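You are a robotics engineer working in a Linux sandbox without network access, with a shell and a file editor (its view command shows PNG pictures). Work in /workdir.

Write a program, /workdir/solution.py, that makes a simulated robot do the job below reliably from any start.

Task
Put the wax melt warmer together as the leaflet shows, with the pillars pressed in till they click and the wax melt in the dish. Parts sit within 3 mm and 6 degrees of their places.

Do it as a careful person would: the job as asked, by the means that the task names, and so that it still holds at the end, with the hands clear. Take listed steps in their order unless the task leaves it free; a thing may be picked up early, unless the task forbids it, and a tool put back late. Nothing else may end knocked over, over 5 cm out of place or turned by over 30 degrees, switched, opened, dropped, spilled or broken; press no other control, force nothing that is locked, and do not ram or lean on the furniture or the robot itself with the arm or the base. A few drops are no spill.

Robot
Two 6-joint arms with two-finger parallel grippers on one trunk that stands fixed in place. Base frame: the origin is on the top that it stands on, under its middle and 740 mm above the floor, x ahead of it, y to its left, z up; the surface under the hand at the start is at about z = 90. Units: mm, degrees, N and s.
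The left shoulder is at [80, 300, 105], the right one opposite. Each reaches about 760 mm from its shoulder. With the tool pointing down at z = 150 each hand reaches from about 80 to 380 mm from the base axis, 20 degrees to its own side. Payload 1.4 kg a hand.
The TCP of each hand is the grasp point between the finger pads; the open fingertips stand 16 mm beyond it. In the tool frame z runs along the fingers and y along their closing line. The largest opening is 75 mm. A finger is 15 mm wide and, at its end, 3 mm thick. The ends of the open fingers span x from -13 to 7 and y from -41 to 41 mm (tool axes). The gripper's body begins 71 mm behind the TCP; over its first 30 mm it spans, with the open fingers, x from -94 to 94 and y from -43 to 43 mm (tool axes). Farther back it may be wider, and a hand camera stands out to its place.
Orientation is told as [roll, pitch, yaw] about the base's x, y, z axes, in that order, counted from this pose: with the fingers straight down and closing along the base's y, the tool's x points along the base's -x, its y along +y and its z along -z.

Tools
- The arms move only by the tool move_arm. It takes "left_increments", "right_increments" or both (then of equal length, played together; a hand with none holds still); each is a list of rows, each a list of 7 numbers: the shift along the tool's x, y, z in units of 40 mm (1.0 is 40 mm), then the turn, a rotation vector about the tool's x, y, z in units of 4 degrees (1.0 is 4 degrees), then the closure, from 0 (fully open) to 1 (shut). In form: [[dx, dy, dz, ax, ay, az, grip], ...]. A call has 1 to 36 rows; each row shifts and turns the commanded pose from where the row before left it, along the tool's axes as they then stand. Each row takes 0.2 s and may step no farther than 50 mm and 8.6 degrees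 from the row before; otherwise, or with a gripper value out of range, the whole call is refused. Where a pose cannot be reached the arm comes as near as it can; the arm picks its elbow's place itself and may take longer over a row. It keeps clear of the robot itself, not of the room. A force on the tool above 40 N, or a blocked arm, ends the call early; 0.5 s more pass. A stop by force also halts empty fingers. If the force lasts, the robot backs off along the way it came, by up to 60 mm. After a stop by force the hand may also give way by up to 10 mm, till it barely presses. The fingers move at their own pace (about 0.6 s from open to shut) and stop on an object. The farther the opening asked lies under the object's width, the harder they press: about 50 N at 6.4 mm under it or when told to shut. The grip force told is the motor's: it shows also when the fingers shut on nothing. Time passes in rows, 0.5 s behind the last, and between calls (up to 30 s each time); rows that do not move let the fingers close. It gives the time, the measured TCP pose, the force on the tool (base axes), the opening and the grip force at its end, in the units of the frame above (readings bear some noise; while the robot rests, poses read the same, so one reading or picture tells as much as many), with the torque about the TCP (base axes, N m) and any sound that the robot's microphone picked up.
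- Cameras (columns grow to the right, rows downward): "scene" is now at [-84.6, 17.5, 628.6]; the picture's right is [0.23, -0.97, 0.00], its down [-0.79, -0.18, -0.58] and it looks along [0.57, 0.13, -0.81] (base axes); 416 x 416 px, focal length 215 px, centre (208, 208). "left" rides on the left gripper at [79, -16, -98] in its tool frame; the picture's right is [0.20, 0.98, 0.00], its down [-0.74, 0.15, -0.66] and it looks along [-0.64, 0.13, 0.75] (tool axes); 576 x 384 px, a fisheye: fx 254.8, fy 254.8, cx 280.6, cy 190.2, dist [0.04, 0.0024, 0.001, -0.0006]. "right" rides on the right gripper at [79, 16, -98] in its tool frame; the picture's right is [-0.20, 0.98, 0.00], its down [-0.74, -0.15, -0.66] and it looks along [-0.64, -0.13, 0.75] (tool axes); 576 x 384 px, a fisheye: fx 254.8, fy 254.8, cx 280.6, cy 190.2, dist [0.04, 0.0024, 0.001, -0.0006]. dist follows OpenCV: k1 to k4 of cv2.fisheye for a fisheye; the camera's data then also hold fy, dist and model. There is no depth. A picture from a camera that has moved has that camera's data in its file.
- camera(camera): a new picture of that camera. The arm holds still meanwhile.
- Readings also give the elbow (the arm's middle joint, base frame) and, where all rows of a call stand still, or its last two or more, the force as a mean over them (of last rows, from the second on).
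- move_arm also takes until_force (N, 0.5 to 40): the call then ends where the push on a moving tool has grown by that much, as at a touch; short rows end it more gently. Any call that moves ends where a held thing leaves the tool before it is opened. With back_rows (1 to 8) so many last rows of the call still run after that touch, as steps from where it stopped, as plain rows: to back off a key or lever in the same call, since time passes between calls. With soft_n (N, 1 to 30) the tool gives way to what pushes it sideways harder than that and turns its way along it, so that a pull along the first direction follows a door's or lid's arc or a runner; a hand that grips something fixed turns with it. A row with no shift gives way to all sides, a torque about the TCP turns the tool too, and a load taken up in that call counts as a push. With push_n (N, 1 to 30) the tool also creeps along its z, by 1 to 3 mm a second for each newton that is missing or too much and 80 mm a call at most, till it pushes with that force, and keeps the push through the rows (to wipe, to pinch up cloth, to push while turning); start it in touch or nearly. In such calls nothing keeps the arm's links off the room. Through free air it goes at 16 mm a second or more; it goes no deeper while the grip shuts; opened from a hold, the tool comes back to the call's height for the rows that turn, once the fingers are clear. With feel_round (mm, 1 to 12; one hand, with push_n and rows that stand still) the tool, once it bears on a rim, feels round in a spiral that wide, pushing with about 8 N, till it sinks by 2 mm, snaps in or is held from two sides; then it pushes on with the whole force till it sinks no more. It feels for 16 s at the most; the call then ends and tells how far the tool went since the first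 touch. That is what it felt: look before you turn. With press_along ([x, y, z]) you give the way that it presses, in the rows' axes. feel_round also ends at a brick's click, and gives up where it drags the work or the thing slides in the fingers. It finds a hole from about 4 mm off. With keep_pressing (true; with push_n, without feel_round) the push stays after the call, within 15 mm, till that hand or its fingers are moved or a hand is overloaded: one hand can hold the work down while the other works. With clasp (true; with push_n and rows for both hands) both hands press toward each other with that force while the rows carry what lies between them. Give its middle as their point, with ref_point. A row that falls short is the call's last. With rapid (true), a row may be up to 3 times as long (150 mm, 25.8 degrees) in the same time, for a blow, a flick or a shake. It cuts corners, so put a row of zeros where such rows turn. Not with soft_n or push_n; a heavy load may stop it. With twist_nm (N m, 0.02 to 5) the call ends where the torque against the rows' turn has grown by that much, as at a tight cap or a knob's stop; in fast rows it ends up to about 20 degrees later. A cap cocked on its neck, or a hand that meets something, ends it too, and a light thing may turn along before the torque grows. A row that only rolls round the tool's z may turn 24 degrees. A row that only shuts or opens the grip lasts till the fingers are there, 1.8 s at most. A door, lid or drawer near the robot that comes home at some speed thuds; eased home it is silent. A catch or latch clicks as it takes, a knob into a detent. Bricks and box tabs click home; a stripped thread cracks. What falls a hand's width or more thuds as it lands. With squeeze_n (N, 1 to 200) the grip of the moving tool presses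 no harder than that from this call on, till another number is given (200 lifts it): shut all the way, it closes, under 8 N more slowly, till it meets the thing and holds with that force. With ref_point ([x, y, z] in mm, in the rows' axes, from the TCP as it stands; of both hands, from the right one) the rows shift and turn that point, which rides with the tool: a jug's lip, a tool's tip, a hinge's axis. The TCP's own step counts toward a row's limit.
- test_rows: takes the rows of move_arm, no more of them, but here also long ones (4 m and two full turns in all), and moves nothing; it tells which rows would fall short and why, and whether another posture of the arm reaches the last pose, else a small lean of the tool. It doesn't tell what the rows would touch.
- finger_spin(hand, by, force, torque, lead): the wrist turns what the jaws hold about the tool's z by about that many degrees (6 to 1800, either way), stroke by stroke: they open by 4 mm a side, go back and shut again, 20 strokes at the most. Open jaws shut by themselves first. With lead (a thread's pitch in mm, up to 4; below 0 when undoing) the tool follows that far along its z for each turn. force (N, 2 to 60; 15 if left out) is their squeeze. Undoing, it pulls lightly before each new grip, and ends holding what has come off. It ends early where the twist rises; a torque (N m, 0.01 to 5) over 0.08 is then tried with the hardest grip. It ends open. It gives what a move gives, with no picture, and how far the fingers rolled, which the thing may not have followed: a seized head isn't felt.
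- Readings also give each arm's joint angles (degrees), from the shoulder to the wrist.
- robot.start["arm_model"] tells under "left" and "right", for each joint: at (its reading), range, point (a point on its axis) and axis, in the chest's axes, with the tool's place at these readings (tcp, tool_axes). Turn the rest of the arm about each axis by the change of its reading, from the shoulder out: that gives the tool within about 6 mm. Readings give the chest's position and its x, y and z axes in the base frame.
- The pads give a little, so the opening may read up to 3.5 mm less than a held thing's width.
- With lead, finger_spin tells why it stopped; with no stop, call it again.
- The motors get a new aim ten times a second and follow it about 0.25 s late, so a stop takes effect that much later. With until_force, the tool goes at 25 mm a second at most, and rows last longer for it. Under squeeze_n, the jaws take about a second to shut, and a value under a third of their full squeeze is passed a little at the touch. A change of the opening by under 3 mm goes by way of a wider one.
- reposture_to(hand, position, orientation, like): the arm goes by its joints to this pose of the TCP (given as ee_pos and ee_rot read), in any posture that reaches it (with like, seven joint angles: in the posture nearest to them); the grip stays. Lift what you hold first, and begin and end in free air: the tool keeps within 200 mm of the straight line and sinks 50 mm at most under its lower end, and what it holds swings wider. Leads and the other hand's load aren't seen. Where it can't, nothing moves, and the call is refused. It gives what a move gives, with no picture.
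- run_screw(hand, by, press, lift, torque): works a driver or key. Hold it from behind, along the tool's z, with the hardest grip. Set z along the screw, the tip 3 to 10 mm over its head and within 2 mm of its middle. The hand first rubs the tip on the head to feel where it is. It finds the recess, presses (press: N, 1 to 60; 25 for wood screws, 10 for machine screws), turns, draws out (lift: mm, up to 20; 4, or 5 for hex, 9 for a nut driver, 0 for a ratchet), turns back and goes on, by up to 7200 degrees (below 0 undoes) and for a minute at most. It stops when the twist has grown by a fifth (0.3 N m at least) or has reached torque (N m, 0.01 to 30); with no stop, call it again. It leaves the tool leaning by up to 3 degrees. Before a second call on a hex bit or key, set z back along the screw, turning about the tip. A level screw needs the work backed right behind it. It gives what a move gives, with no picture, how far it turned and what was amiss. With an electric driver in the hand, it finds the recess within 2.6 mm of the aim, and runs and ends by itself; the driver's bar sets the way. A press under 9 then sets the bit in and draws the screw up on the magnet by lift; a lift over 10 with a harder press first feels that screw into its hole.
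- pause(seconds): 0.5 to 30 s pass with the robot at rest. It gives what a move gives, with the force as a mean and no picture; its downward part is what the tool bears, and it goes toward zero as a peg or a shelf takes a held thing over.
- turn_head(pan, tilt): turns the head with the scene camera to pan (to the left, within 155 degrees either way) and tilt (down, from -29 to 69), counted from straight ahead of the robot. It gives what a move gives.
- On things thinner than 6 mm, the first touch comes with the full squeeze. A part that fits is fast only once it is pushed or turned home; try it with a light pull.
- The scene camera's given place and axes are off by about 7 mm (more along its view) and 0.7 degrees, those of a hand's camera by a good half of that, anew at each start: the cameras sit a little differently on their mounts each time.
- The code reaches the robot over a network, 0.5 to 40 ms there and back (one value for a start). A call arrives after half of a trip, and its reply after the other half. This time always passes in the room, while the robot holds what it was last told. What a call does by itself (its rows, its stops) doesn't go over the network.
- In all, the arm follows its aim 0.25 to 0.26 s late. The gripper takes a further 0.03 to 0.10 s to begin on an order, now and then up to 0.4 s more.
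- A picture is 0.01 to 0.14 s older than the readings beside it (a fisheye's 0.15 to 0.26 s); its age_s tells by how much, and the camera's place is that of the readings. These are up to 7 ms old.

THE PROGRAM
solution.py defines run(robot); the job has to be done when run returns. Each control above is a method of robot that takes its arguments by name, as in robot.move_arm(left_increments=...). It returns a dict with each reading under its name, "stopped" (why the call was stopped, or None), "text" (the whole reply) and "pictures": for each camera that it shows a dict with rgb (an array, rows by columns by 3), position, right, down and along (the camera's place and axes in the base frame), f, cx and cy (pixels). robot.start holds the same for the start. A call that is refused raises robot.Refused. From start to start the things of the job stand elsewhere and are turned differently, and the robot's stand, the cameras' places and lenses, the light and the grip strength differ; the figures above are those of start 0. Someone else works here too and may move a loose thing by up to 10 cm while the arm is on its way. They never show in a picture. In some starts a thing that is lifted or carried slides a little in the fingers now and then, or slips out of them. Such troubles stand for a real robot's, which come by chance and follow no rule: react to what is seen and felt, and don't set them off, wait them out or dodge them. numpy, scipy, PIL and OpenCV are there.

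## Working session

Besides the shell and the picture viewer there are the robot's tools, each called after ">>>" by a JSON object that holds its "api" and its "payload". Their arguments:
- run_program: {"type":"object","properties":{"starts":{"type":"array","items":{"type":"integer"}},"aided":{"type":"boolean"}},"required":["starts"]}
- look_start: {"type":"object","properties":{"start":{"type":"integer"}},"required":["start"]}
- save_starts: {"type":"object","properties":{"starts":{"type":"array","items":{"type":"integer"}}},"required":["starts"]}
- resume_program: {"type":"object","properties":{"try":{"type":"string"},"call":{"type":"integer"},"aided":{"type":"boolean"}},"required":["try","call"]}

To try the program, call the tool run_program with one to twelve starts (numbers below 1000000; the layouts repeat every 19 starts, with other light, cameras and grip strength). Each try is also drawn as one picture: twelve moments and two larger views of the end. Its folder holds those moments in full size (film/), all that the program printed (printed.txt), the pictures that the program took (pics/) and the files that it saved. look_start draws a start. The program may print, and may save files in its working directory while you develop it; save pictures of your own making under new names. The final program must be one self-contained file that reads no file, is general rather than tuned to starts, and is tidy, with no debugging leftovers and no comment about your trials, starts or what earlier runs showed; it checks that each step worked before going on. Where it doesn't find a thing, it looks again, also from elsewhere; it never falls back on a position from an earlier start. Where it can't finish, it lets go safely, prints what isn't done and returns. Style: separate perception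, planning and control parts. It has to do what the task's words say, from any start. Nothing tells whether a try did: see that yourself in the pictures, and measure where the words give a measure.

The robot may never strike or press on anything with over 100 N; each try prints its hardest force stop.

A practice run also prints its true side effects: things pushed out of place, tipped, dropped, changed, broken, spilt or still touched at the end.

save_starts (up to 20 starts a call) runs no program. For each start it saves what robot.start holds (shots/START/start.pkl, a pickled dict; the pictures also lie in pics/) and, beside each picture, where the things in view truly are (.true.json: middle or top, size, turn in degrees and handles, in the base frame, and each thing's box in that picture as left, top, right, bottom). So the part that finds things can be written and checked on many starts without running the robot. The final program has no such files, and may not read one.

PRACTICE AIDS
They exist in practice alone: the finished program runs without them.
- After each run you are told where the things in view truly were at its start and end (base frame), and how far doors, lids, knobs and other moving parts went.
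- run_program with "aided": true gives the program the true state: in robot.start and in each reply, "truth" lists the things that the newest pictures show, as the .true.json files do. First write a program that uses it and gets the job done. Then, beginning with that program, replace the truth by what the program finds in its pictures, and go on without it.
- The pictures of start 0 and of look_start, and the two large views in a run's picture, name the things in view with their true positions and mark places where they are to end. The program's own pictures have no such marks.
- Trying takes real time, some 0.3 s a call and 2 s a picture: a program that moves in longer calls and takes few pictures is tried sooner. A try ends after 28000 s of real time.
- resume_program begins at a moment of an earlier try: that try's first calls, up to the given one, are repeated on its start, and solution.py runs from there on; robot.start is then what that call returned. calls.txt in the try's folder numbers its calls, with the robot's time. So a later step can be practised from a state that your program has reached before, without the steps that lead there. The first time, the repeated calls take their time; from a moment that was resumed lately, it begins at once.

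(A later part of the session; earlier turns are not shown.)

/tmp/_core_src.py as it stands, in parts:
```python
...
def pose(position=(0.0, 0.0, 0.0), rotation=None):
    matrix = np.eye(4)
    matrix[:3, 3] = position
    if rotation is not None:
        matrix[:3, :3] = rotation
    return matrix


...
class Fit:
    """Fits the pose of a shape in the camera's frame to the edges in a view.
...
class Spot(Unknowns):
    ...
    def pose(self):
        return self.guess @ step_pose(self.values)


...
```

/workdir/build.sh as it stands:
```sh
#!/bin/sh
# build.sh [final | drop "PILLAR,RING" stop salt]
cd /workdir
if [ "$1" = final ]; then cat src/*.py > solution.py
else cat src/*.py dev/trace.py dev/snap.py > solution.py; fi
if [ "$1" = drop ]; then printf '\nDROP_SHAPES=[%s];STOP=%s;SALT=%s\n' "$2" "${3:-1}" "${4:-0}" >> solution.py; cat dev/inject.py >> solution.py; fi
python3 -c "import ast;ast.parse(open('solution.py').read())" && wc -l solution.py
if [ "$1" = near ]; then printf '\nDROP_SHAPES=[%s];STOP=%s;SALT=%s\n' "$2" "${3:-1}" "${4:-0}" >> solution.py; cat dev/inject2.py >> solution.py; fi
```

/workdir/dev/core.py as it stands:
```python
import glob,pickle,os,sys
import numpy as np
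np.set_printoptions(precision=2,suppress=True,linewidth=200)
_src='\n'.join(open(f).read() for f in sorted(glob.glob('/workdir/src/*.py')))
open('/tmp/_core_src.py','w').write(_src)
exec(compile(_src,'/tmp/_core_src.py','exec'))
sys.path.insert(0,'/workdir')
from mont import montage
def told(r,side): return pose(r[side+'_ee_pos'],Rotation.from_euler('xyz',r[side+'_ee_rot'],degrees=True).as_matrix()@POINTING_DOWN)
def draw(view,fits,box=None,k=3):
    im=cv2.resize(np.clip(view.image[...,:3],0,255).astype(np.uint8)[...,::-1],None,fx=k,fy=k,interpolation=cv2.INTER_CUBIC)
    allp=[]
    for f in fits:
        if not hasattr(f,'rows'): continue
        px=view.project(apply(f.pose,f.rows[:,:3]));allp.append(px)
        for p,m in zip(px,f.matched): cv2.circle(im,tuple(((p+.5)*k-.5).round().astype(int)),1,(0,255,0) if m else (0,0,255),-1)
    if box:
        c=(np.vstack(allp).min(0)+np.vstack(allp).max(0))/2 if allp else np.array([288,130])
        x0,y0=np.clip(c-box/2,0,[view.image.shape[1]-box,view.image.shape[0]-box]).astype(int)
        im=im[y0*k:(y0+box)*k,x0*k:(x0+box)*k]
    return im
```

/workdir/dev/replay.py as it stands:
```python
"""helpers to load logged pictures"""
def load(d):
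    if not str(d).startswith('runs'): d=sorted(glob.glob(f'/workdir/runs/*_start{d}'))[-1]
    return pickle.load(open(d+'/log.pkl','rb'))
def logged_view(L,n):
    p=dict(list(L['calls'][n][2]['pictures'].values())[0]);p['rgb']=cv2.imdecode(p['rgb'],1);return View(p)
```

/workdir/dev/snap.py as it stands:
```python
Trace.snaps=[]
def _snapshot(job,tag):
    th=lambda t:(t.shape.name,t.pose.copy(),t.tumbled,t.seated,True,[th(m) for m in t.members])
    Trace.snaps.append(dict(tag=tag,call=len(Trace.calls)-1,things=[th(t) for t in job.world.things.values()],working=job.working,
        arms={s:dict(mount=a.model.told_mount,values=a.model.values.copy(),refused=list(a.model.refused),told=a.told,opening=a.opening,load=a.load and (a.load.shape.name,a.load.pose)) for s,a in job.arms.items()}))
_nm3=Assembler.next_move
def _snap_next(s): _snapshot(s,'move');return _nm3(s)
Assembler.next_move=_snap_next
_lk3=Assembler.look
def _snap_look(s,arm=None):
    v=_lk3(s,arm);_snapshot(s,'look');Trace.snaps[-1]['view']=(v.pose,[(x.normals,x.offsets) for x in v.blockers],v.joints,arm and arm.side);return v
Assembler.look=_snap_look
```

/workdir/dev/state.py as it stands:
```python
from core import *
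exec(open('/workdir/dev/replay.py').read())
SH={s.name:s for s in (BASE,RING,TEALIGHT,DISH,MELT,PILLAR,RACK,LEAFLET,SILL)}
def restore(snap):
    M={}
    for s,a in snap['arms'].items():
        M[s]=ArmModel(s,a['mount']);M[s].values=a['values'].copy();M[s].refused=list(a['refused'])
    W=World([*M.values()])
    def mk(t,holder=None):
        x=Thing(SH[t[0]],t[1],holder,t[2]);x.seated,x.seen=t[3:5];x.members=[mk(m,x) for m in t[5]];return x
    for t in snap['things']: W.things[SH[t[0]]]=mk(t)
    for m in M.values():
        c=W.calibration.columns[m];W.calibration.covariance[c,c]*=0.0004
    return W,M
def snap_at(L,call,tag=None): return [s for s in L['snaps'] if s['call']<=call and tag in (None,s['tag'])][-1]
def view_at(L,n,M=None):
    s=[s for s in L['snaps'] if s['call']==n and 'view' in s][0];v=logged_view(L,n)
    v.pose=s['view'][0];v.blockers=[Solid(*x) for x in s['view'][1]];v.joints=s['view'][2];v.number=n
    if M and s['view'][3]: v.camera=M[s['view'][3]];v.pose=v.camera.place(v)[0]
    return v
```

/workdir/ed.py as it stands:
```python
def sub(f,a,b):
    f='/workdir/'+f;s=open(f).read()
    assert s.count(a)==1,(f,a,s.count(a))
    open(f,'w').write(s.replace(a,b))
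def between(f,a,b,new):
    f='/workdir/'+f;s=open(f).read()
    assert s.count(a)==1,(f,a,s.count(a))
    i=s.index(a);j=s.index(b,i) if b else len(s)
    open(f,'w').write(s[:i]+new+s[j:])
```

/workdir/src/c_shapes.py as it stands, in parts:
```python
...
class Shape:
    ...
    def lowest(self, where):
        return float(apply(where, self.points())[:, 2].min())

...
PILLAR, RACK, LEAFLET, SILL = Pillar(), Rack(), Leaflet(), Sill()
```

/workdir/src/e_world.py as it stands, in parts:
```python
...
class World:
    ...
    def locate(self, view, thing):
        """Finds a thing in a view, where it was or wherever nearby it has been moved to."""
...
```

View /workdir/v/sv.png

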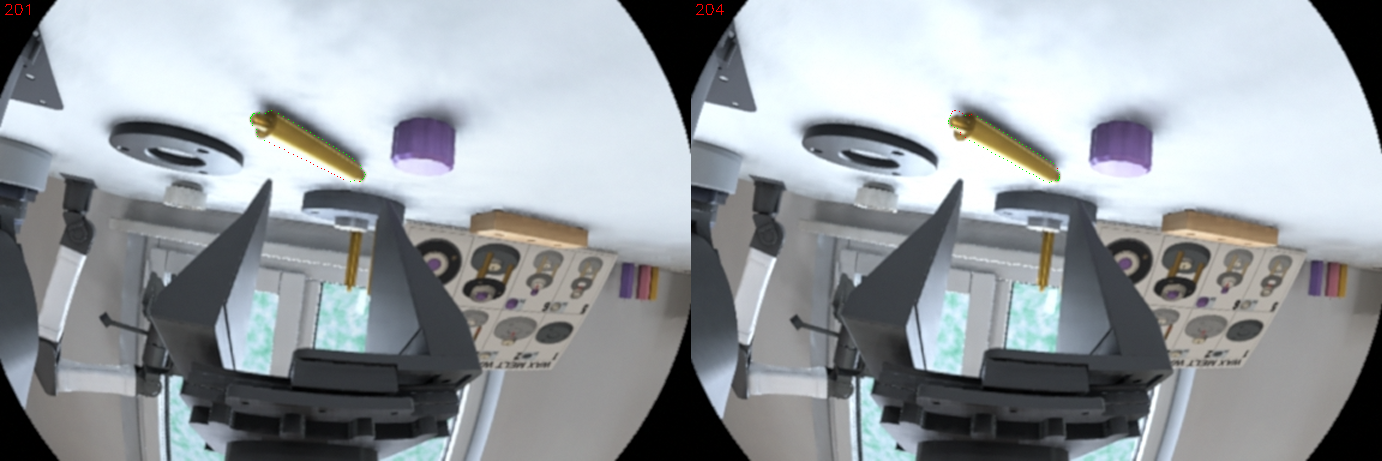

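```bash
cd /workdir && export OMP_NUM_THREADS=1; cat > /tmp/e.py <<'EOF'
exec(open('/workdir/ed.py').read())
A,B,C,D,E,F,G,H=['src/'+n+'.py' for n in 'a_geometry b_vision c_shapes d_calibration e_world f_planning g_control h_job'.split()]
between(E,'''    @staticmethod
    def _tumble(''','''    @staticmethod
    def _spin(''','''    @staticmethod
    def _tumble(view, shape, edges_at, where):
        """Lets a pose tilt freely, but not sink into the table. A pillar is also tried end over end."""
        fits = [Fit(view, edges_at, start, np.diag([8.0, 8.0, 8.0, 10.0, 10.0, 0.1]) ** 2, reaches=(7, 6, 5, 4, 3, 2),
                    tolerance=shape.tolerance) for start in (where, where @ shape.flip)[:1 + (shape is PILLAR)]]
        best = max(fits, key=lambda fit: fit.count * (1.7 - 0.7 / max(fit.share, 0.1)) + 3.0 * (fit is fits[0]))
        return best.pose if shape.lowest(view.pose @ best.pose) > -9.0 else where

''')
EOF
python3 /tmp/e.py; cat > t59.py <<'EOF'
import sys,re;sys.path.insert(0,'dev')
from state import *
L=load('303')
for n in (197,201,204):
    s=[x for x in L['snaps'] if x['call']==n and 'view' in x][0];W,M=restore(s);v=view_at(L,n,M);t=W.things[PILLAR]
    ok=W.locate(v,t);print(n,ok,t.middle,t.pose[:3,2])
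low=[]
for d in sorted(glob.glob('runs/02[0-9]_*')+glob.glob('runs/03*')):
    if not os.path.exists(d+'/dev.txt'): continue
    for l in open(d+'/dev.txt'):
        m=re.match(r' +sight #(\d+) (.*?) ok .* mid \[(.*?)\] axis \[(.*?)\]',l)
        if m:
            sh=SH[m[2]];p=np.array(m[3].split(),float);a=np.array(m[4].split(),float)
            z=p[2]-abs(a[2])*sh.height/2-np.sqrt(max(1-a[2]**2,0))*sh.radius
            low.append(z)
            if z<-6: print(d,l.strip()[:110],round(z,1))
print(len(low))
EOF
python3 t59.py
```

```text
197 True [246.06 281.09   6.93] [-0.97  0.26 -0.  ]
201 True [243.15 279.91   7.81] [-0.97  0.23  0.  ]
204 True [242.47 280.24   7.79] [-0.97  0.23  0.  ]
runs/021_start217 sight #149 tealight ok  sh 0.89 n 42 sur 0.1 mid [322.4  97.7   3.9] axis [-0.94 -0.33  0.04] -15.4
runs/022_start223 sight #557 melt dish ok  sh 0.58 n 41 sur 0.0 mid [169.1   1.9  17.3] axis [-0.47 -0.88 -0.09] -13.0
runs/022_start226 sight #231 dish ring ok  sh 0.90 n 56 sur 1.2 mid [444.4 130.6  16.9] axis [ 0.74 -0.01  0.67] -26.2
runs/022_start226 sight #279 dish ring ok  sh 0.81 n 52 sur 1.9 mid [439.5 124.9  26.3] axis [ 0.8  -0.01  0.6 ] -19.6
runs/022_start226 sight #494 dish ring ok  sh 0.86 n 55 sur 1.9 mid [443.4 117.9  20.6] axis [ 0.81 -0.01  0.58] -26.0
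runs/023_start238 sight #396 melt dish ok  sh 0.90 n 36 sur 0.7 mid [259.9  93.7  20.4] axis [ 0.28 -0.87  0.4 ] -12.6
runs/023_start238 sight #428 melt dish ok  sh 0.68 n 27 sur 3.8 mid [260.1  93.8  26.1] axis [ 0.27 -0.89  0.36] -6.7
runs/023_start238 sight #431 melt dish ok  sh 0.82 n 32 sur 1.4 mid [260.4  94.1  24.8] axis [ 0.27 -0.89  0.37] -8.1
runs/029_start294 sight #153 brass pillar ok  sh 0.82 n 61 sur 2.4 mid [456.1 402.1 -15.4] axis [0.26 0.05 0.96] -64.5
runs/029_start294 sight #185 brass pillar ok  sh 0.68 n 44 sur 0.4 mid [446.4 405.2 -12.8] axis [-0.45  0.15 -0.88] -59.5
runs/031_start303 sight #204 brass pillar ok  sh 0.80 n 59 sur 1.0 mid [253.6 261.1  -3.4] axis [ 0.99 -0.03  0.12] -16.7
523
```

```bash
cd /workdir && ./build.sh && awk 'length>120' src/*.py | wc -l
```

```text
2694 solution.py
0
```

>>> {"api": "run_program", "payload": {"starts": [298,309,310,311,312,313,314,315,316,317,318,319]}}

```text
start 298: the program ran to its end; ended at 311 s after 235 calls; force stops 0; side effects: none; picture: runs/032_start298/film.png
truly, at the start (base frame, mm): slate base middle [271.0, 321.0, 11.0], turned -147.0 degrees; tealight middle [284.0, 81.0, 8.0], turned -176.0 degrees; dish ring middle [116.0, 86.0, 5.0], turned -145.0 degrees; melt dish middle [338.0, 6.0, 16.0], turned -63.0 degrees; wax melt middle [402.0, 372.0, 10.0], turned 66.0 degrees; brass pillar middle [475.0, 346.0, 60.0], turned -119.0 degrees; brass pillar middle [454.0, 306.0, 60.0], turned -119.0 degrees; brass pillar middle [432.0, 267.0, 60.0], turned -119.0 degrees; pillar rack middle [454.0, 306.0, 11.0], turned -119.0 degrees; warmer leaflet middle [640.0, 258.0, 133.0], turned -134.0 degrees
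truly, at the end (base frame, mm): slate base middle [271.0, 321.0, 11.0], turned -147.0 degrees; tealight middle [270.0, 322.0, 25.0], turned -125.0 degrees; dish ring middle [271.0, 321.0, 105.0], turned -27.0 degrees; melt dish middle [271.0, 322.0, 114.0], turned -10.0 degrees; wax melt middle [271.0, 321.0, 123.0], turned 15.0 degrees; brass pillar middle [228.0, 319.0, 60.0], turned -88.0 degrees; brass pillar middle [294.0, 285.0, 60.0], turned -107.0 degrees; pillar rack middle [454.0, 306.0, 11.0], turned -119.0 degrees
truly, parts that move: second window handle turns from 0 (shut) to 90 (open) degrees: 0 at the start, 0 to 0 on the way, 0 at the end
The warmer is put together.

start 309: the program ran to its end; ended at 332 s after 277 calls; force stops 0; side effects: none; picture: runs/032_start309/film.png
truly, at the start (base frame, mm): slate base middle [341.0, 222.0, 11.0], turned 168.0 degrees; tealight middle [310.0, 80.0, 8.0], turned 16.0 degrees; dish ring middle [198.0, -22.0, 5.0], turned -115.0 degrees; melt dish middle [357.0, -100.0, 16.0], turned 53.0 degrees; wax melt middle [327.0, 411.0, 10.0], turned -146.0 degrees; brass pillar middle [550.0, 320.0, 60.0], turned -166.0 degrees; brass pillar middle [506.0, 309.0, 60.0], turned -166.0 degrees; brass pillar middle [463.0, 298.0, 60.0], turned -166.0 degrees; pillar rack middle [506.0, 309.0, 11.0], turned -166.0 degrees; warmer leaflet middle [660.0, 108.0, 133.0], turned -141.0 degrees; second window handle middle [590.0, -228.0, 487.0], turned to 0.0 degrees (shut 0.0, open 90.0)
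truly, at the end (base frame, mm): slate base middle [340.0, 222.0, 11.0], turned 168.0 degrees; tealight middle [340.0, 223.0, 25.0], turned 42.0 degrees; dish ring middle [341.0, 222.0, 105.0], turned -72.0 degrees; melt dish middle [341.0, 221.0, 114.0], turned 92.0 degrees; wax melt middle [341.0, 222.0, 123.0], turned 176.0 degrees; brass pillar middle [308.0, 251.0, 60.0], turned -180.0 degrees; brass pillar middle [332.0, 180.0, 60.0], turned 170.0 degrees
truly, parts that move: second window handle turns from 0 (shut) to 90 (open) degrees: 0 at the start, 0 to 0 on the way, 0 at the end
The warmer is put together.

start 310: the program ran to its end; ended at 515 s after 382 calls; force stops 0; side effects: none; picture: runs/032_start310/film.png
truly, at the start (base frame, mm): slate base middle [506.0, -217.0, 11.0], turned 83.0 degrees; tealight middle [269.0, 335.0, 8.0], turned 54.0 degrees; dish ring middle [240.0, -50.0, 5.0], turned 96.0 degrees; melt dish middle [379.0, -81.0, 16.0], turned -122.0 degrees; wax melt middle [374.0, 395.0, 10.0], turned 94.0 degrees; brass pillar middle [378.0, 211.0, 60.0], turned -63.0 degrees; brass pillar middle [399.0, 171.0, 60.0], turned -63.0 degrees; brass pillar middle [419.0, 131.0, 60.0], turned -63.0 degrees; pillar rack middle [399.0, 171.0, 11.0], turned -63.0 degrees; warmer leaflet middle [617.0, 309.0, 133.0], turned -89.0 degrees
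truly, at the end (base frame, mm): slate base middle [507.0, -217.0, 11.0], turned 83.0 degrees; tealight middle [507.0, -217.0, 25.0], turned -91.0 degrees; dish ring middle [506.0, -217.0, 105.0], turned 84.0 degrees; melt dish middle [506.0, -218.0, 114.0], turned -146.0 degrees; wax melt middle [506.0, -217.0, 123.0], turned -27.0 degrees; brass pillar middle [464.0, -212.0, 60.0], turned -109.0 degrees; brass pillar middle [524.0, -256.0, 60.0], turned -112.0 degrees; brass pillar middle [532.0, -182.0, 60.0], turned -100.0 degrees; pillar rack middle [398.0, 170.0, 11.0], turned -62.0 degrees; warmer leaflet middle [617.0, 309.0, 133.0], turned -89.0 degrees
truly, parts that move: second window handle turns from 0 (shut) to 90 (open) degrees: 0 at the start, 0 to 0 on the way, 0 at the end
Trouble: the right arm does not get there.
The warmer is put together.

start 311: the program ran to its end; ended at 350 s after 294 calls; force stops 0; side effects: none; picture: runs/032_start311/film.png
truly, at the start (base frame, mm): slate base middle [328.0, 232.0, 11.0], turned 142.0 degrees; tealight middle [297.0, 380.0, 8.0], turned 55.0 degrees; dish ring middle [253.0, 109.0, 5.0], turned -131.0 degrees; melt dish middle [392.0, 6.0, 16.0], turned -92.0 degrees; wax melt middle [181.0, 444.0, 10.0], turned -96.0 degrees; brass pillar middle [561.0, 348.0, 60.0], turned -135.0 degrees; brass pillar middle [529.0, 316.0, 60.0], turned -135.0 degrees; brass pillar middle [497.0, 284.0, 60.0], turned -135.0 degrees; pillar rack middle [529.0, 316.0, 11.0], turned -135.0 degrees
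truly, at the end (base frame, mm): slate base middle [328.0, 232.0, 11.0], turned 142.0 degrees; tealight middle [328.0, 232.0, 25.0], turned 22.0 degrees; dish ring middle [329.0, 232.0, 105.0], turned -98.0 degrees; melt dish middle [329.0, 233.0, 114.0], turned -62.0 degrees; wax melt middle [329.0, 232.0, 123.0], turned 169.0 degrees; brass pillar middle [312.0, 272.0, 60.0], turned -155.0 degrees; brass pillar middle [302.0, 198.0, 60.0], turned -174.0 degrees; brass pillar middle [371.0, 226.0, 60.0], turned -176.0 degrees
truly, parts that move: second window handle turns from 0 (shut) to 90 (open) degrees: 0 at the start, 0 to 0 on the way, 0 at the end
The warmer is put together.

start 312: the program ran to its end; ended at 360 s after 288 calls; force stops 0; side effects: none; picture: runs/032_start312/film.png
truly, at the start (base frame, mm): slate base middle [378.0, 426.0, 11.0], turned 133.0 degrees; tealight middle [243.0, 180.0, 8.0], turned -80.0 degrees; dish ring middle [191.0, 22.0, 5.0], turned 170.0 degrees; melt dish middle [381.0, -64.0, 16.0], turned 176.0 degrees; wax melt middle [632.0, 328.0, 10.0], turned -138.0 degrees; brass pillar middle [394.0, 253.0, 60.0], turned -153.0 degrees; brass pillar middle [354.0, 232.0, 60.0], turned -153.0 degrees; brass pillar middle [314.0, 212.0, 60.0], turned -153.0 degrees; pillar rack middle [354.0, 232.0, 11.0], turned -153.0 degrees; warmer leaflet middle [635.0, 109.0, 133.0], turned -136.0 degrees; second window handle middle [555.0, -263.0, 487.0], turned to 0.0 degrees (shut 0.0, open 90.0)
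truly, at the end (base frame, mm): slate base middle [378.0, 426.0, 11.0], turned 133.0 degrees; tealight middle [377.0, 426.0, 25.0], turned 51.0 degrees; dish ring middle [378.0, 426.0, 105.0], turned -107.0 degrees; melt dish middle [378.0, 427.0, 114.0], turned -113.0 degrees; wax melt middle [377.0, 426.0, 123.0], turned -119.0 degrees; brass pillar middle [346.0, 396.0, 60.0], turned -126.0 degrees; brass pillar middle [368.0, 468.0, 60.0], turned -126.0 degrees; pillar rack middle [354.0, 232.0, 11.0], turned -153.0 degrees
truly, parts that move: second window handle turns from 0 (shut) to 90 (open) degrees: 0 at the start, 0 to 0 on the way, 0 at the end
The warmer is put together.

start 313: the program ran to its end; ended at 331 s after 259 calls; force stops 0; side effects: none; picture: runs/032_start313/film.png
truly, at the start (base frame, mm): slate base middle [351.0, 405.0, 11.0], turned -35.0 degrees; tealight middle [436.0, 139.0, 8.0], turned -100.0 degrees; dish ring middle [262.0, 215.0, 5.0], turned 66.0 degrees; melt dish middle [468.0, -55.0, 16.0], turned 57.0 degrees; wax melt middle [492.0, 177.0, 10.0], turned -139.0 degrees; brass pillar middle [560.0, 321.0, 60.0], turned -134.0 degrees; brass pillar middle [529.0, 289.0, 60.0], turned -134.0 degrees; brass pillar middle [498.0, 256.0, 60.0], turned -134.0 degrees; pillar rack middle [529.0, 289.0, 11.0], turned -134.0 degrees; warmer leaflet middle [714.0, 158.0, 133.0], turned -137.0 degrees; second window handle middle [590.0, -228.0, 487.0], turned to 0.0 degrees (shut 0.0, open 90.0)
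truly, at the end (base frame, mm): slate base middle [351.0, 405.0, 11.0], turned -35.0 degrees; tealight middle [351.0, 406.0, 25.0], turned -57.0 degrees; dish ring middle [351.0, 406.0, 105.0], turned 85.0 degrees; melt dish middle [351.0, 406.0, 114.0], turned 120.0 degrees; wax melt middle [352.0, 407.0, 123.0], turned -100.0 degrees; brass pillar middle [309.0, 409.0, 60.0], turned -111.0 degrees; brass pillar middle [370.0, 366.0, 60.0], turned -105.0 degrees
truly, parts that move: second window handle turns from 0 (shut) to 90 (open) degrees: 0 at the start, 0 to 0 on the way, 0 at the end
The warmer is put together.

start 314: the program ran to its end; ended at 328 s after 265 calls; force stops 0; side effects: none; picture: runs/032_start314/film.png
truly, at the start (base frame, mm): slate base middle [241.0, 165.0, 11.0], turned -47.0 degrees; tealight middle [364.0, 277.0, 8.0], turned 108.0 degrees; dish ring middle [84.0, -88.0, 5.0], turned 49.0 degrees; melt dish middle [413.0, -61.0, 16.0], turned -86.0 degrees; wax melt middle [242.0, 376.0, 10.0], turned -78.0 degrees; brass pillar middle [474.0, 154.0, 60.0], turned -124.0 degrees; brass pillar middle [449.0, 117.0, 60.0], turned -124.0 degrees; brass pillar middle [424.0, 80.0, 60.0], turned -124.0 degrees; pillar rack middle [449.0, 117.0, 11.0], turned -124.0 degrees; warmer leaflet middle [655.0, 88.0, 133.0], turned -139.0 degrees; second window handle middle [520.0, -299.0, 487.0], turned to 0.0 degrees (shut 0.0, open 90.0)
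truly, at the end (base frame, mm): slate base middle [241.0, 165.0, 11.0], turned -47.0 degrees; dish ring middle [242.0, 165.0, 105.0], turned 73.0 degrees; melt dish middle [243.0, 165.0, 114.0], turned -137.0 degrees; wax melt middle [243.0, 165.0, 123.0], turned -168.0 degrees; brass pillar middle [200.0, 177.0, 60.0], turned -130.0 degrees; brass pillar middle [273.0, 194.0, 60.0], turned -126.0 degrees; second window handle middle [520.0, -299.0, 487.0], turned to 0.0 degrees (shut 0.0, open 90.0)
truly, parts that move: second window handle turns from 0 (shut) to 90 (open) degrees: 0 at the start, 0 to 0 on the way, 0 at the end
The warmer is put together.

start 315: the program ran to its end; ended at 620 s after 389 calls; force stops 0; side effects: none; picture: runs/032_start315/film.png
truly, at the start (base frame, mm): slate base middle [147.0, -37.0, 11.0], turned 9.0 degrees; tealight middle [301.0, 131.0, 8.0], turned -122.0 degrees; dish ring middle [334.0, -171.0, 5.0], turned 103.0 degrees; melt dish middle [424.0, -48.0, 16.0], turned 63.0 degrees; wax melt middle [230.0, 289.0, 10.0], turned -48.0 degrees; brass pillar middle [403.0, 254.0, 60.0], turned -91.0 degrees; brass pillar middle [402.0, 209.0, 60.0], turned -91.0 degrees; brass pillar middle [401.0, 164.0, 60.0], turned -91.0 degrees; pillar rack middle [402.0, 209.0, 11.0], turned -91.0 degrees; warmer leaflet middle [594.0, 269.0, 133.0], turned -94.0 degrees
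truly, at the end (base frame, mm): slate base middle [147.0, -37.0, 11.0], turned 9.0 degrees; dish ring middle [147.0, -38.0, 105.0], turned 128.0 degrees; melt dish middle [148.0, -38.0, 114.0], turned 85.0 degrees; wax melt middle [148.0, -38.0, 123.0], turned -165.0 degrees; brass pillar middle [113.0, -64.0, 60.0], turned -157.0 degrees; brass pillar middle [140.0, 5.0, 60.0], turned -150.0 degrees; pillar rack middle [402.0, 209.0, 11.0], turned -91.0 degrees; warmer leaflet middle [594.0, 269.0, 133.0], turned -94.0 degrees
Trouble: the brass pillar slipped out of the fingers.
Trouble: the melt dish slipped out of the fingers.
The warmer is put together.

start 316: the program ran to its end; ended at 374 s after 293 calls; force stops 0; side effects: none; picture: runs/032_start316/film.png
truly, at the start (base frame, mm): slate base middle [308.0, 307.0, 11.0], turned -79.0 degrees; tealight middle [340.0, 156.0, 8.0], turned 37.0 degrees; dish ring middle [219.0, 97.0, 5.0], turned 22.0 degrees; melt dish middle [301.0, -53.0, 16.0], turned -88.0 degrees; wax melt middle [462.0, 384.0, 10.0], turned 53.0 degrees; brass pillar middle [562.0, 342.0, 60.0], turned -128.0 degrees; brass pillar middle [534.0, 307.0, 60.0], turned -128.0 degrees; brass pillar middle [506.0, 272.0, 60.0], turned -128.0 degrees; second window handle middle [555.0, -193.0, 487.0], turned to 0.0 degrees (shut 0.0, open 90.0)
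truly, at the end (base frame, mm): slate base middle [308.0, 307.0, 11.0], turned -79.0 degrees; tealight middle [307.0, 307.0, 25.0], turned 73.0 degrees; dish ring middle [308.0, 307.0, 105.0], turned 41.0 degrees; melt dish middle [307.0, 308.0, 114.0], turned -31.0 degrees; wax melt middle [307.0, 307.0, 123.0], turned 73.0 degrees; brass pillar middle [280.0, 340.0, 60.0], turned -123.0 degrees; brass pillar middle [293.0, 267.0, 60.0], turned -122.0 degrees
truly, parts that move: second window handle turns from 0 (shut) to 90 (open) degrees: 0 at the start, 0 to 0 on the way, 0 at the end
Trouble: the tealight has moved.
The warmer is put together.

start 317: the program ran to its end; ended at 307 s after 237 calls; force stops 0; side effects: none; picture: runs/032_start317/film.png
truly, at the start (base frame, mm): slate base middle [271.0, 321.0, 11.0], turned -147.0 degrees; tealight middle [284.0, 81.0, 8.0], turned -176.0 degrees; dish ring middle [116.0, 86.0, 5.0], turned -145.0 degrees; melt dish middle [338.0, 6.0, 16.0], turned -63.0 degrees; wax melt middle [402.0, 372.0, 10.0], turned 66.0 degrees; brass pillar middle [475.0, 346.0, 60.0], turned -119.0 degrees; brass pillar middle [454.0, 306.0, 60.0], turned -119.0 degrees; brass pillar middle [432.0, 267.0, 60.0], turned -119.0 degrees; pillar rack middle [454.0, 306.0, 11.0], turned -119.0 degrees; warmer leaflet middle [640.0, 258.0, 133.0], turned -134.0 degrees
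truly, at the end (base frame, mm): slate base middle [271.0, 321.0, 11.0], turned -147.0 degrees; tealight middle [271.0, 322.0, 25.0], turned -125.0 degrees; dish ring middle [271.0, 321.0, 105.0], turned -27.0 degrees; melt dish middle [272.0, 322.0, 114.0], turned -10.0 degrees; wax melt middle [271.0, 322.0, 123.0], turned 15.0 degrees; brass pillar middle [228.0, 319.0, 60.0], turned -88.0 degrees; brass pillar middle [294.0, 285.0, 60.0], turned -107.0 degrees; second window handle middle [555.0, -263.0, 487.0], turned to 0.0 degrees (shut 0.0, open 90.0); pillar rack middle [454.0, 306.0, 11.0], turned -119.0 degrees
truly, parts that move: second window handle turns from 0 (shut) to 90 (open) degrees: 0 at the start, 0 to 0 on the way, 0 at the end
The warmer is put together.

start 318: the program ran to its end; ended at 347 s after 277 calls; force stops 0; side effects: none; picture: runs/032_start318/film.png
truly, at the start (base frame, mm): slate base middle [504.0, 475.0, 11.0], turned 48.0 degrees; tealight middle [341.0, 378.0, 8.0], turned -16.0 degrees; dish ring middle [295.0, 99.0, 5.0], turned -58.0 degrees; melt dish middle [420.0, -15.0, 16.0], turned 6.0 degrees; wax melt middle [354.0, 240.0, 10.0], turned -155.0 degrees; brass pillar middle [464.0, 359.0, 60.0], turned -142.0 degrees; brass pillar middle [429.0, 331.0, 60.0], turned -142.0 degrees; brass pillar middle [394.0, 303.0, 60.0], turned -142.0 degrees; pillar rack middle [429.0, 331.0, 11.0], turned -142.0 degrees; warmer leaflet middle [628.0, 229.0, 133.0], turned -137.0 degrees; second window handle middle [555.0, -193.0, 487.0], turned to 0.0 degrees (shut 0.0, open 90.0)
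truly, at the end (base frame, mm): slate base middle [504.0, 475.0, 11.0], turned 48.0 degrees; tealight middle [505.0, 475.0, 25.0], turned -36.0 degrees; dish ring middle [504.0, 475.0, 105.0], turned 48.0 degrees; melt dish middle [504.0, 476.0, 114.0], turned 70.0 degrees; wax melt middle [503.0, 476.0, 123.0], turned -116.0 degrees; brass pillar middle [495.0, 433.0, 60.0], turned -133.0 degrees; brass pillar middle [472.0, 504.0, 60.0], turned -136.0 degrees; brass pillar middle [545.0, 488.0, 60.0], turned -122.0 degrees; pillar rack middle [429.0, 331.0, 11.0], turned -142.0 degrees; second window handle middle [555.0, -193.0, 487.0], turned to 0.0 degrees (shut 0.0, open 90.0)
truly, parts that move: second window handle turns from 0 (shut) to 90 (open) degrees: 0 at the start, 0 to 0 on the way, 0 at the end
The warmer is put together.

start 319: the program ran to its end; ended at 854 s after 528 calls; force stops 0; side effects: none; picture: runs/032_start319/film.png
truly, at the start (base frame, mm): slate base middle [261.0, -1.0, 11.0], turned 164.0 degrees; tealight middle [369.0, 437.0, 8.0], turned 49.0 degrees; dish ring middle [346.0, 165.0, 5.0], turned -23.0 degrees; melt dish middle [138.0, 196.0, 16.0], turned 81.0 degrees; wax melt middle [453.0, 345.0, 10.0], turned -24.0 degrees; brass pillar middle [521.0, 309.0, 60.0], turned -114.0 degrees; brass pillar middle [503.0, 268.0, 60.0], turned -114.0 degrees; brass pillar middle [484.0, 227.0, 60.0], turned -114.0 degrees; pillar rack middle [503.0, 268.0, 11.0], turned -114.0 degrees; warmer leaflet middle [632.0, 118.0, 133.0], turned -135.0 degrees; second window handle middle [520.0, -228.0, 487.0], turned to 0.0 degrees (shut 0.0, open 90.0)
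truly, at the end (base frame, mm): slate base middle [261.0, -1.0, 11.0], turned 164.0 degrees; dish ring middle [262.0, 0.0, 105.0], turned -76.0 degrees; melt dish middle [262.0, -1.0, 114.0], turned -7.0 degrees; wax melt middle [262.0, 0.0, 123.0], turned -87.0 degrees; brass pillar middle [232.0, 30.0, 60.0], turned -4.0 degrees; brass pillar middle [303.0, 10.0, 60.0], turned -146.0 degrees; pillar rack middle [503.0, 268.0, 11.0], turned -114.0 degrees; second window handle middle [520.0, -228.0, 487.0], turned to 0.0 degrees (shut 0.0, open 90.0); warmer leaflet middle [632.0, 118.0, 133.0], turned -135.0 degrees
truly, parts that move: second window handle turns from 0 (shut) to 90 (open) degrees: 0 at the start, 0 to 0 on the way, 0 at the end
Trouble: the brass pillar slipped out of the fingers.
Trouble: the brass pillar slipped out of the fingers.
Trouble: the brass pillar does not go into its place.
Trouble: the right arm does not get there.
The warmer is put together.
```

```bash
cd /workdir; cp -r src old/src_032; grep -B3 "does not get there" runs/032_start310/dev.txt runs/032_start319/dev.txt | cut -c1-420; grep -B14 "has moved" runs/032_start316/dev.txt | grep -v picture| cut -c1-200; n=$(grep -n "does not go into" runs/032_start319/dev.txt | cut -d: -f1); sed -n $((n-110)),$((n))p runs/032_start319/dev.txt | grep -v -E "picture|slate base" | cut -c1-190
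```

```text
runs/032_start310/dev.txt-    sight #300 slate base ok  sh 0.83 n 167 sur 2.2 [ 503.5  -227.07   -0.69] yaw -157.7 tilt 0.1
runs/032_start310/dev.txt-    offset [ 2.16 35.47]
runs/032_start310/dev.txt-#301 move_arm right n=5 t=414.2  [501.4, -213.0, 160.2] F [-3.7, -0.6, -2.3] w 27.8 13.7  {'right hand out of reach, approached as far as the arm can': 'row 4 (row 4: joint 4 at its end (1 is at the shoulder); short by 3.0 mm and 3.0 degrees)'}
runs/032_start310/dev.txt:!! TROUBLE the right arm does not get there
--
runs/032_start319/dev.txt-#430 picture right
runs/032_start319/dev.txt-    sight #430 melt dish ok  sh 0.75 n 77 sur 1.6 [130.03 193.81   0.39] yaw -94.0 tilt 0.3
runs/032_start319/dev.txt-#431 move_arm right n=2 t=695.3  [128.6, 208.9, 54.7] F [-0.3, 0.3, 2.1] w 75.3 0.0  {'right hand out of reach, approached as far as the arm can': "row 1 (row 1: the arm would meet the robot's body; short by 4.0 mm and 0.0 degrees)"}
runs/032_start319/dev.txt:!! TROUBLE the right arm does not get there
    sight #31 tealight ok  sh 0.87 n 69 sur 1.1 [349.55 157.09   0.37] yaw -163.7 tilt 0.2
    how [-26.  15.   0.   0.]
#32 move_arm left n=5 t=71.2  [334.8, 161.8, 35.0] F [-0.2, -0.9, 1.3] w 61.9 0.1  
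    sight #34 tealight BAD sh 0.04 n 3 sur 0.0 
    search tealight [(0.28, [257.0, 40.0]), (0.24, [491.0, 79.0]), (0.23, [431.0, 157.0]), (0.21, [335.0, 94.0])]
    sight #34 tealight BAD sh 0.10 n 5 sur 0.3 
#35 move_arm left n=2 t=73.5  [337.2, 159.6, 21.5] F [-0.6, 0.5, 0.6] w 61.9 0.1  
    sight #37 tealight BAD sh 0.05 n 4 sur 0.2 
    search tealight [(0.29, [263.0, 43.0]), (0.28, [332.0, 85.0]), (0.25, [368.0, 211.0]), (0.24, [290.0, 70.0])]
    sight #37 tealight BAD sh 0.14 n 7 sur 0.4 
    sight #37 tealight ok  sh 0.72 n 48 sur 0.6 [329.93  84.16   0.19] yaw -163.7 tilt 0.1
!! TROUBLE the tealight has moved
      guessR #245 mid [364.9 237.9   7.5] axis [ 0.1  -0.99  0.  ] -> 0.64 mid [359.5 222.3   7.4] axis [-0.15 -0.99  0.  ]
      guessR #248 mid [364.9 223.9   7.5] axis [-0.04  1.    0.  ] -> 0.61 mid [359.  222.2   8.1] axis [0.14 0.99 0.  ]
      guessR #248 mid [364.9 237.9   7.5] axis [0.05 1.   0.  ] -> 0.61 mid [359.8 222.8   8. ] axis [0.12 0.99 0.  ]
      guessR #260 mid [361.4 223.9   7.5] axis [-0.1  -0.99  0.  ] -> 0.64 mid [359.4 222.    8. ] axis [-0.14 -0.99 -0.  ]
      guessR #260 mid [364.9 248.4   7.5] axis [0.07 1.   0.  ] -> 0.55 mid [360.2 226.    8. ] axis [0.1  0.99 0.  ]
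      guessR #263 mid [354.4 227.4   7.5] axis [0.31 0.95 0.  ] -> 0.61 mid [359.1 222.9   8.3] axis [ 0.14  0.99 -0.  ]
      guessR #267 mid [357.9 223.9   7.5] axis [-0.18 -0.98  0.  ] -> 0.65 mid [359.2 222.2   7.4] axis [-0.15 -0.99  0.  ]
      guessR #267 mid [361.4 237.9   7.5] axis [0.19 0.98 0.  ] -> 0.61 mid [359.5 222.7   7.9] axis [0.14 0.99 0.  ]
      guessR #270 mid [357.9 220.4   7.5] axis [-0.14 -0.99  0.  ] -> 0.65 mid [358.8 222.5   8. ] axis [-0.16 -0.99  0.  ]
      guessR #270 mid [357.9 234.4   7.5] axis [0.12 0.99 0.  ] -> 0.61 mid [359.3 222.7   7.6] axis [0.14 0.99 0.  ]
      guessR #273 mid [357.9 223.9   7.5] axis [-0.19 -0.98  0.  ] -> 0.64 mid [359.2 222.3   7.8] axis [-0.14 -0.99  0.  ]
      guessR #273 mid [361.4 237.9   7.5] axis [0.24 0.97 0.  ] -> 0.61 mid [359.6 222.9   8.1] axis [0.13 0.99 0.  ]
      guessR #267 mid [359.2 222.2   7.4] axis [ 0.15  0.99 -0.  ] -> 0.61 mid [359.3 222.5   7.8] axis [ 0.14  0.99 -0.  ]
      guess  #239 mid [354.4 244.9  21.3] axis [-0.45  0.82  0.34] -> 0.38 mid [360.8 237.1   9.8] axis [ 0.18  0.98 -0.1 ]
      guess  #239 mid [462.9 272.9  20.7] axis [ 0.75  0.57 -0.34] -> 0.22 mid [467.6 275.   15.1] axis [ 0.48  0.85 -0.19]
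      guess  #242 mid [343.9 227.4  27.5] axis [0.07 1.   0.  ] -> 0.57 mid [355.8 223.5  15.6] axis [ 0.24  0.95 -0.2 ]
      guess  #245 mid [336.9 237.9  38. ] axis [-0.64  0.3   0.71] -> 0.20 mid [340.1 241.9  33.8] axis [-0.55  0.52  0.66]
      guess  #248 mid [350.9 220.4  21.3] axis [-0.37  0.86  0.34] -> 0.58 mid [356.  223.2  15.1] axis [ 0.23  0.96 -0.18]
      guess  #260 mid [350.9 220.4  21.3] axis [-0.32 -0.88  0.34] -> 0.61 mid [355.3 223.6  16.6] axis [-0.25 -0.94  0.23]
      guess  #260 mid [354.4 199.4  20.7] axis [ 0.5   0.8  -0.34] -> 0.50 mid [358.8 220.4   9.6] axis [ 0.17  0.98 -0.06]
      guess  #263 mid [340.4 192.4  38. ] axis [-0.43 -0.56  0.71] -> 0.61 mid [355.2 223.5  16.6] axis [-0.25 -0.94  0.24]
      guess  #263 mid [343.9 216.9  38. ] axis [-0.42 -0.57  0.71] -> 0.25 mid [353.  227.8  24.3] axis [-0.32 -0.83  0.45]
      guess  #267 mid [354.4 227.4  27.5] axis [-0.2  -0.98  0.  ] -> 0.61 mid [355.6 223.6  16.4] axis [-0.26 -0.94  0.24]
      guess  #270 mid [354.4 223.9  21.3] axis [-0.31 -0.89  0.34] -> 0.61 mid [355.6 223.4  15.2] axis [-0.25 -0.94  0.23]
      guess  #273 mid [354.4 220.4  21.3] axis [-0.29 -0.89  0.34] -> 0.60 mid [355.8 223.5  14.9] axis [-0.25 -0.94  0.22]
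      guess  #273 mid [350.9 234.4  46.8] axis [ 0.3   0.17 -0.94] -> 0.15 mid [352.9 237.6  32.2] axis [ 0.32  0.68 -0.66]
      guess  #267 mid [355.6 223.6  16.4] axis [ 0.26  0.94 -0.24] -> 0.56 mid [355.8 224.   15.8] axis [ 0.25  0.94 -0.22]
    HUNT brass pillar reach 200.0 at [354. 224.   0.]: 0.65 mid [359.2 222.2   7.4] axis [-0.15 -0.99  0.  ]
== fit_part brass pillar
    move ('left', array([366., 271.,   7.]), array([223.,  27.,  11.]))
== take left brass pillar brass pillar
#279 move_arm left n=1 t=489.8  [72.3, 495.8, 188.9] F [0.3, 0.8, 0.4] w 27.8 0.0  
#280 move_arm left n=36 t=497.6  [250.0, 245.4, 165.9] F [1.5, -2.2, 0.9] w 27.8 0.0  
#281 move_arm left n=9 t=500.0  [363.9, 196.5, 58.5] F [-3.7, 2.8, -1.2] w 27.8 0.2  
    sight #283 brass pillar ok  sh 0.91 n 41 sur 0.5 mid [354.1 221.3   7.8] axis [-0.23 -0.97 -0.  ]
#284 move_arm left n=1 t=502.6  [363.9, 196.4, 58.5] F [-1.7, 0.8, 0.5] w 27.8 0.1  
#285 move_arm left n=1 t=503.4  [356.3, 194.2, 57.1] F [2.2, -2.8, -0.7] w 27.8 0.0  
    sight #287 brass pillar ok  sh 0.91 n 41 sur 1.2 mid [353.8 219.9   7.9] axis [-0.23 -0.97  0.  ]
    how [-103.  -33.   -1.    0.]
#288 move_arm left n=4 t=506.5 {'until_force': 20.0} [358.6, 209.7, 31.7] F [0.4, -0.6, 1.2] w 27.8 0.1  
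    sight #290 brass pillar ok  sh 0.66 n 37 sur 3.1 mid [353.5 219.8   9.4] axis [-0.22 -0.98 -0.  ]
#291 move_arm left n=2 t=508.9 {'until_force': 20.0} [361.7, 217.8, 24.8] F [-1.5, -1.6, 3.8] w 27.8 0.0  
    sight #293 brass pillar ok  sh 0.78 n 36 sur 2.4 mid [354.8 222.1   7.4] axis [-0.22 -0.98 -0.  ]
#294 move_arm left n=2 t=511.3 {'squeeze_n': 60.0} [361.2, 218.2, 25.0] F [0.3, -1.5, 1.2] w 14.2 59.5  
#295 move_arm left n=4 t=512.7  [361.7, 218.4, 43.1] F [1.0, -0.6, -2.6] w 14.2 58.7  
    held brass pillar SLIP ok  sh 0.79 n 48 sur 2.6 [ 5.09  0.23 -2.8  -0.11 -8.83 -0.22]
== put left brass pillar
#298 move_arm left n=27 t=520.0  [223.4, 35.4, 104.7] F [1.0, -2.4, 1.0] w 14.2 59.1  
    held brass pillar  ok  sh 0.71 n 44 sur 2.0 [ 5.17  0.23 -1.69  0.07 -8.66 -0.47]
    offset [ 7.88 30.58]
#301 move_arm left n=3 t=522.6  [223.9, 28.8, 89.3] F [-1.2, 0.9, 0.3] w 14.2 58.6  
    held brass pillar  ok  sh 0.77 n 47 sur 1.8 [ 5.32  0.17 -1.88  0.09 -8.46 -0.43]
    offset [ 1.85 14.68]
#304 move_arm left n=2 t=525.0  [225.5, 28.6, 88.9] F [-0.9, -0.2, -0.5] w 14.2 59.4  
    held brass pillar  ok  sh 0.81 n 50 sur 1.7 [ 5.37  0.17 -1.98  0.12 -8.47 -0.47]
    offset [ 0.86 14.91]
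#307 move_arm left n=6 t=527.9 {'until_force': 11.0} [229.2, 24.3, 86.6] F [0.0, -0.4, -1.2] w 14.2 59.0 stopped in row 5 (left hand): the force on the tool changed by as much as was asked; 
    held brass pillar  ok  sh 0.77 n 48 sur 1.8 [ 5.64  0.15 -2.21  0.16 -8.22 -0.51]
    offset [ 7.98 12.87]
#311 move_arm left n=4 t=531.7  [227.0, 27.6, 104.9] F [0.5, 0.4, -2.8] w 14.2 59.1  
#312 move_arm left n=1 t=532.5  [226.1, 30.7, 110.1] F [0.1, -0.5, -3.3] w 14.2 59.0  
    held brass pillar  ok  sh 0.84 n 52 sur 1.8 [ 5.7   0.13 -2.09  0.11 -8.5  -0.42]
    offset [ 1.04 35.88]
#315 move_arm left n=4 t=535.3  [225.8, 29.7, 89.4] F [-0.2, -0.2, -0.3] w 14.2 59.3  
    held brass pillar  ok  sh 0.79 n 49 sur 1.7 [ 5.45  0.17 -1.99  0.11 -8.54 -0.46]
    offset [ 0.58 15.17]
#318 move_arm left n=6 t=538.3 {'until_force': 11.0} [228.3, 25.1, 86.7] F [-0.5, 1.2, -0.6] w 14.2 58.9 stopped in row 5 (left hand): the force on the tool changed by as much as was asked; 
    held brass pillar  ok  sh 0.77 n 46 sur 1.7 [ 5.55  0.13 -2.1   0.11 -8.34 -0.41]
    offset [ 6.65 12.88]
#322 move_arm left n=4 t=542.2  [225.0, 29.5, 105.0] F [0.2, 0.4, -2.9] w 14.2 58.6  
#323 move_arm left n=1 t=543.0  [225.5, 30.6, 108.5] F [0.3, -1.1, -1.9] w 14.2 59.3  
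    held brass pillar  ok  sh 0.75 n 46 sur 1.8 [ 5.62  0.12 -2.06  0.11 -8.41 -0.41]
    offset [ 0.83 34.4 ]
#326 move_arm left n=4 t=545.8  [224.8, 29.9, 90.2] F [-1.1, -0.9, -0.1] w 14.2 58.9  
    held brass pillar  ok  sh 0.80 n 48 sur 1.8 [ 5.65  0.1  -2.17  0.14 -8.34 -0.42]
    offset [ 1.29 16.14]
#329 move_arm left n=2 t=548.3  [226.2, 29.2, 88.4] F [-0.7, -0.5, -1.0] w 14.2 59.1  
    held brass pillar  ok  sh 0.80 n 48 sur 1.7 [ 5.37  0.14 -1.92  0.07 -8.49 -0.37]
    offset [ 0.87 14.5 ]
#332 move_arm left n=6 t=551.2 {'until_force': 11.0} [227.7, 25.7, 86.1] F [-1.5, 1.4, -0.3] w 14.2 59.1 stopped in row 5 (left hand): the force on the tool changed by as much as was asked; 
    held brass pillar  ok  sh 0.75 n 45 sur 1.8 [ 5.52  0.12 -2.07  0.14 -8.18 -0.44]
    offset [ 5.88 12.77]
#336 move_arm left n=4 t=555.1  [226.2, 28.2, 105.5] F [0.4, -0.4, -3.5] w 14.2 59.3  
!! TROUBLE the brass pillar does not go into its place
```

```bash
cd /workdir && ls && wc -l src/*.py && cat build.sh && ls runs | tail -30
```

```text
build.sh
dev
dr.py
ed.py
geo.py
hh.py
lay.py
lg.py
lint.py
lp.py
mont.py
old
pics
resnap.py
rp.py
runs
shots
show.py
solution.py
src
st.py
start0
sv.py
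t1.py
t10.py
t11.py
t12.py
t13.py
t14.py
t15.py
t16.py
t17.py
t18.py
t19.py
t2.py
t20.py
t21.py
t22.py
t23.py
t24.py
t25.py
t26.py
t27.py
t28.py
t29.py
t3.py
t30.py
t31.py
t32.py
t33.py
t34.py
t35.py
t36.py
t37.py
t38.py
t39.py
t4.py
t40.py
t41.py
t42.py
t43.py
t44.py
t45.py
t46.py
t47.py
t48.py
t49.py
t5.py
t50.py
t51.py
t52.py
t53.py
t54.py
t55.py
t56.py
t57.py
t58.py
t59.py
t6.py
t7.py
t8.py
t9.py
v
   284 src/a_geometry.py
   298 src/b_vision.py
   270 src/c_shapes.py
   168 src/d_calibration.py
   502 src/e_world.py
   503 src/f_planning.py
   125 src/g_control.py
   439 src/h_job.py
  2589 total
#!/bin/sh
# build.sh [final | drop "PILLAR,RING" stop salt]
cd /workdir
if [ "$1" = final ]; then cat src/*.py > solution.py
else cat src/*.py dev/trace.py dev/snap.py > solution.py; fi
if [ "$1" = drop ]; then printf '\nDROP_SHAPES=[%s];STOP=%s;SALT=%s\n' "$2" "${3:-1}" "${4:-0}" >> solution.py; cat dev/inject.py >> solution.py; fi
python3 -c "import ast;ast.parse(open('solution.py').read())" && wc -l solution.py
if [ "$1" = near ]; then printf '\nDROP_SHAPES=[%s];STOP=%s;SALT=%s\n' "$2" "${3:-1}" "${4:-0}" >> solution.py; cat dev/inject2.py >> solution.py; fi
029_start295
029_start297
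030_start291
030_start292
030_start293
030_start295
031_start298
031_start299
031_start300
031_start301
031_start302
031_start303
031_start304
031_start305
031_start306
031_start307
031_start308
031_start309
032_start298
032_start309
032_start310
032_start311
032_start312
032_start313
032_start314
032_start315
032_start316
032_start317
032_start318
032_start319
```

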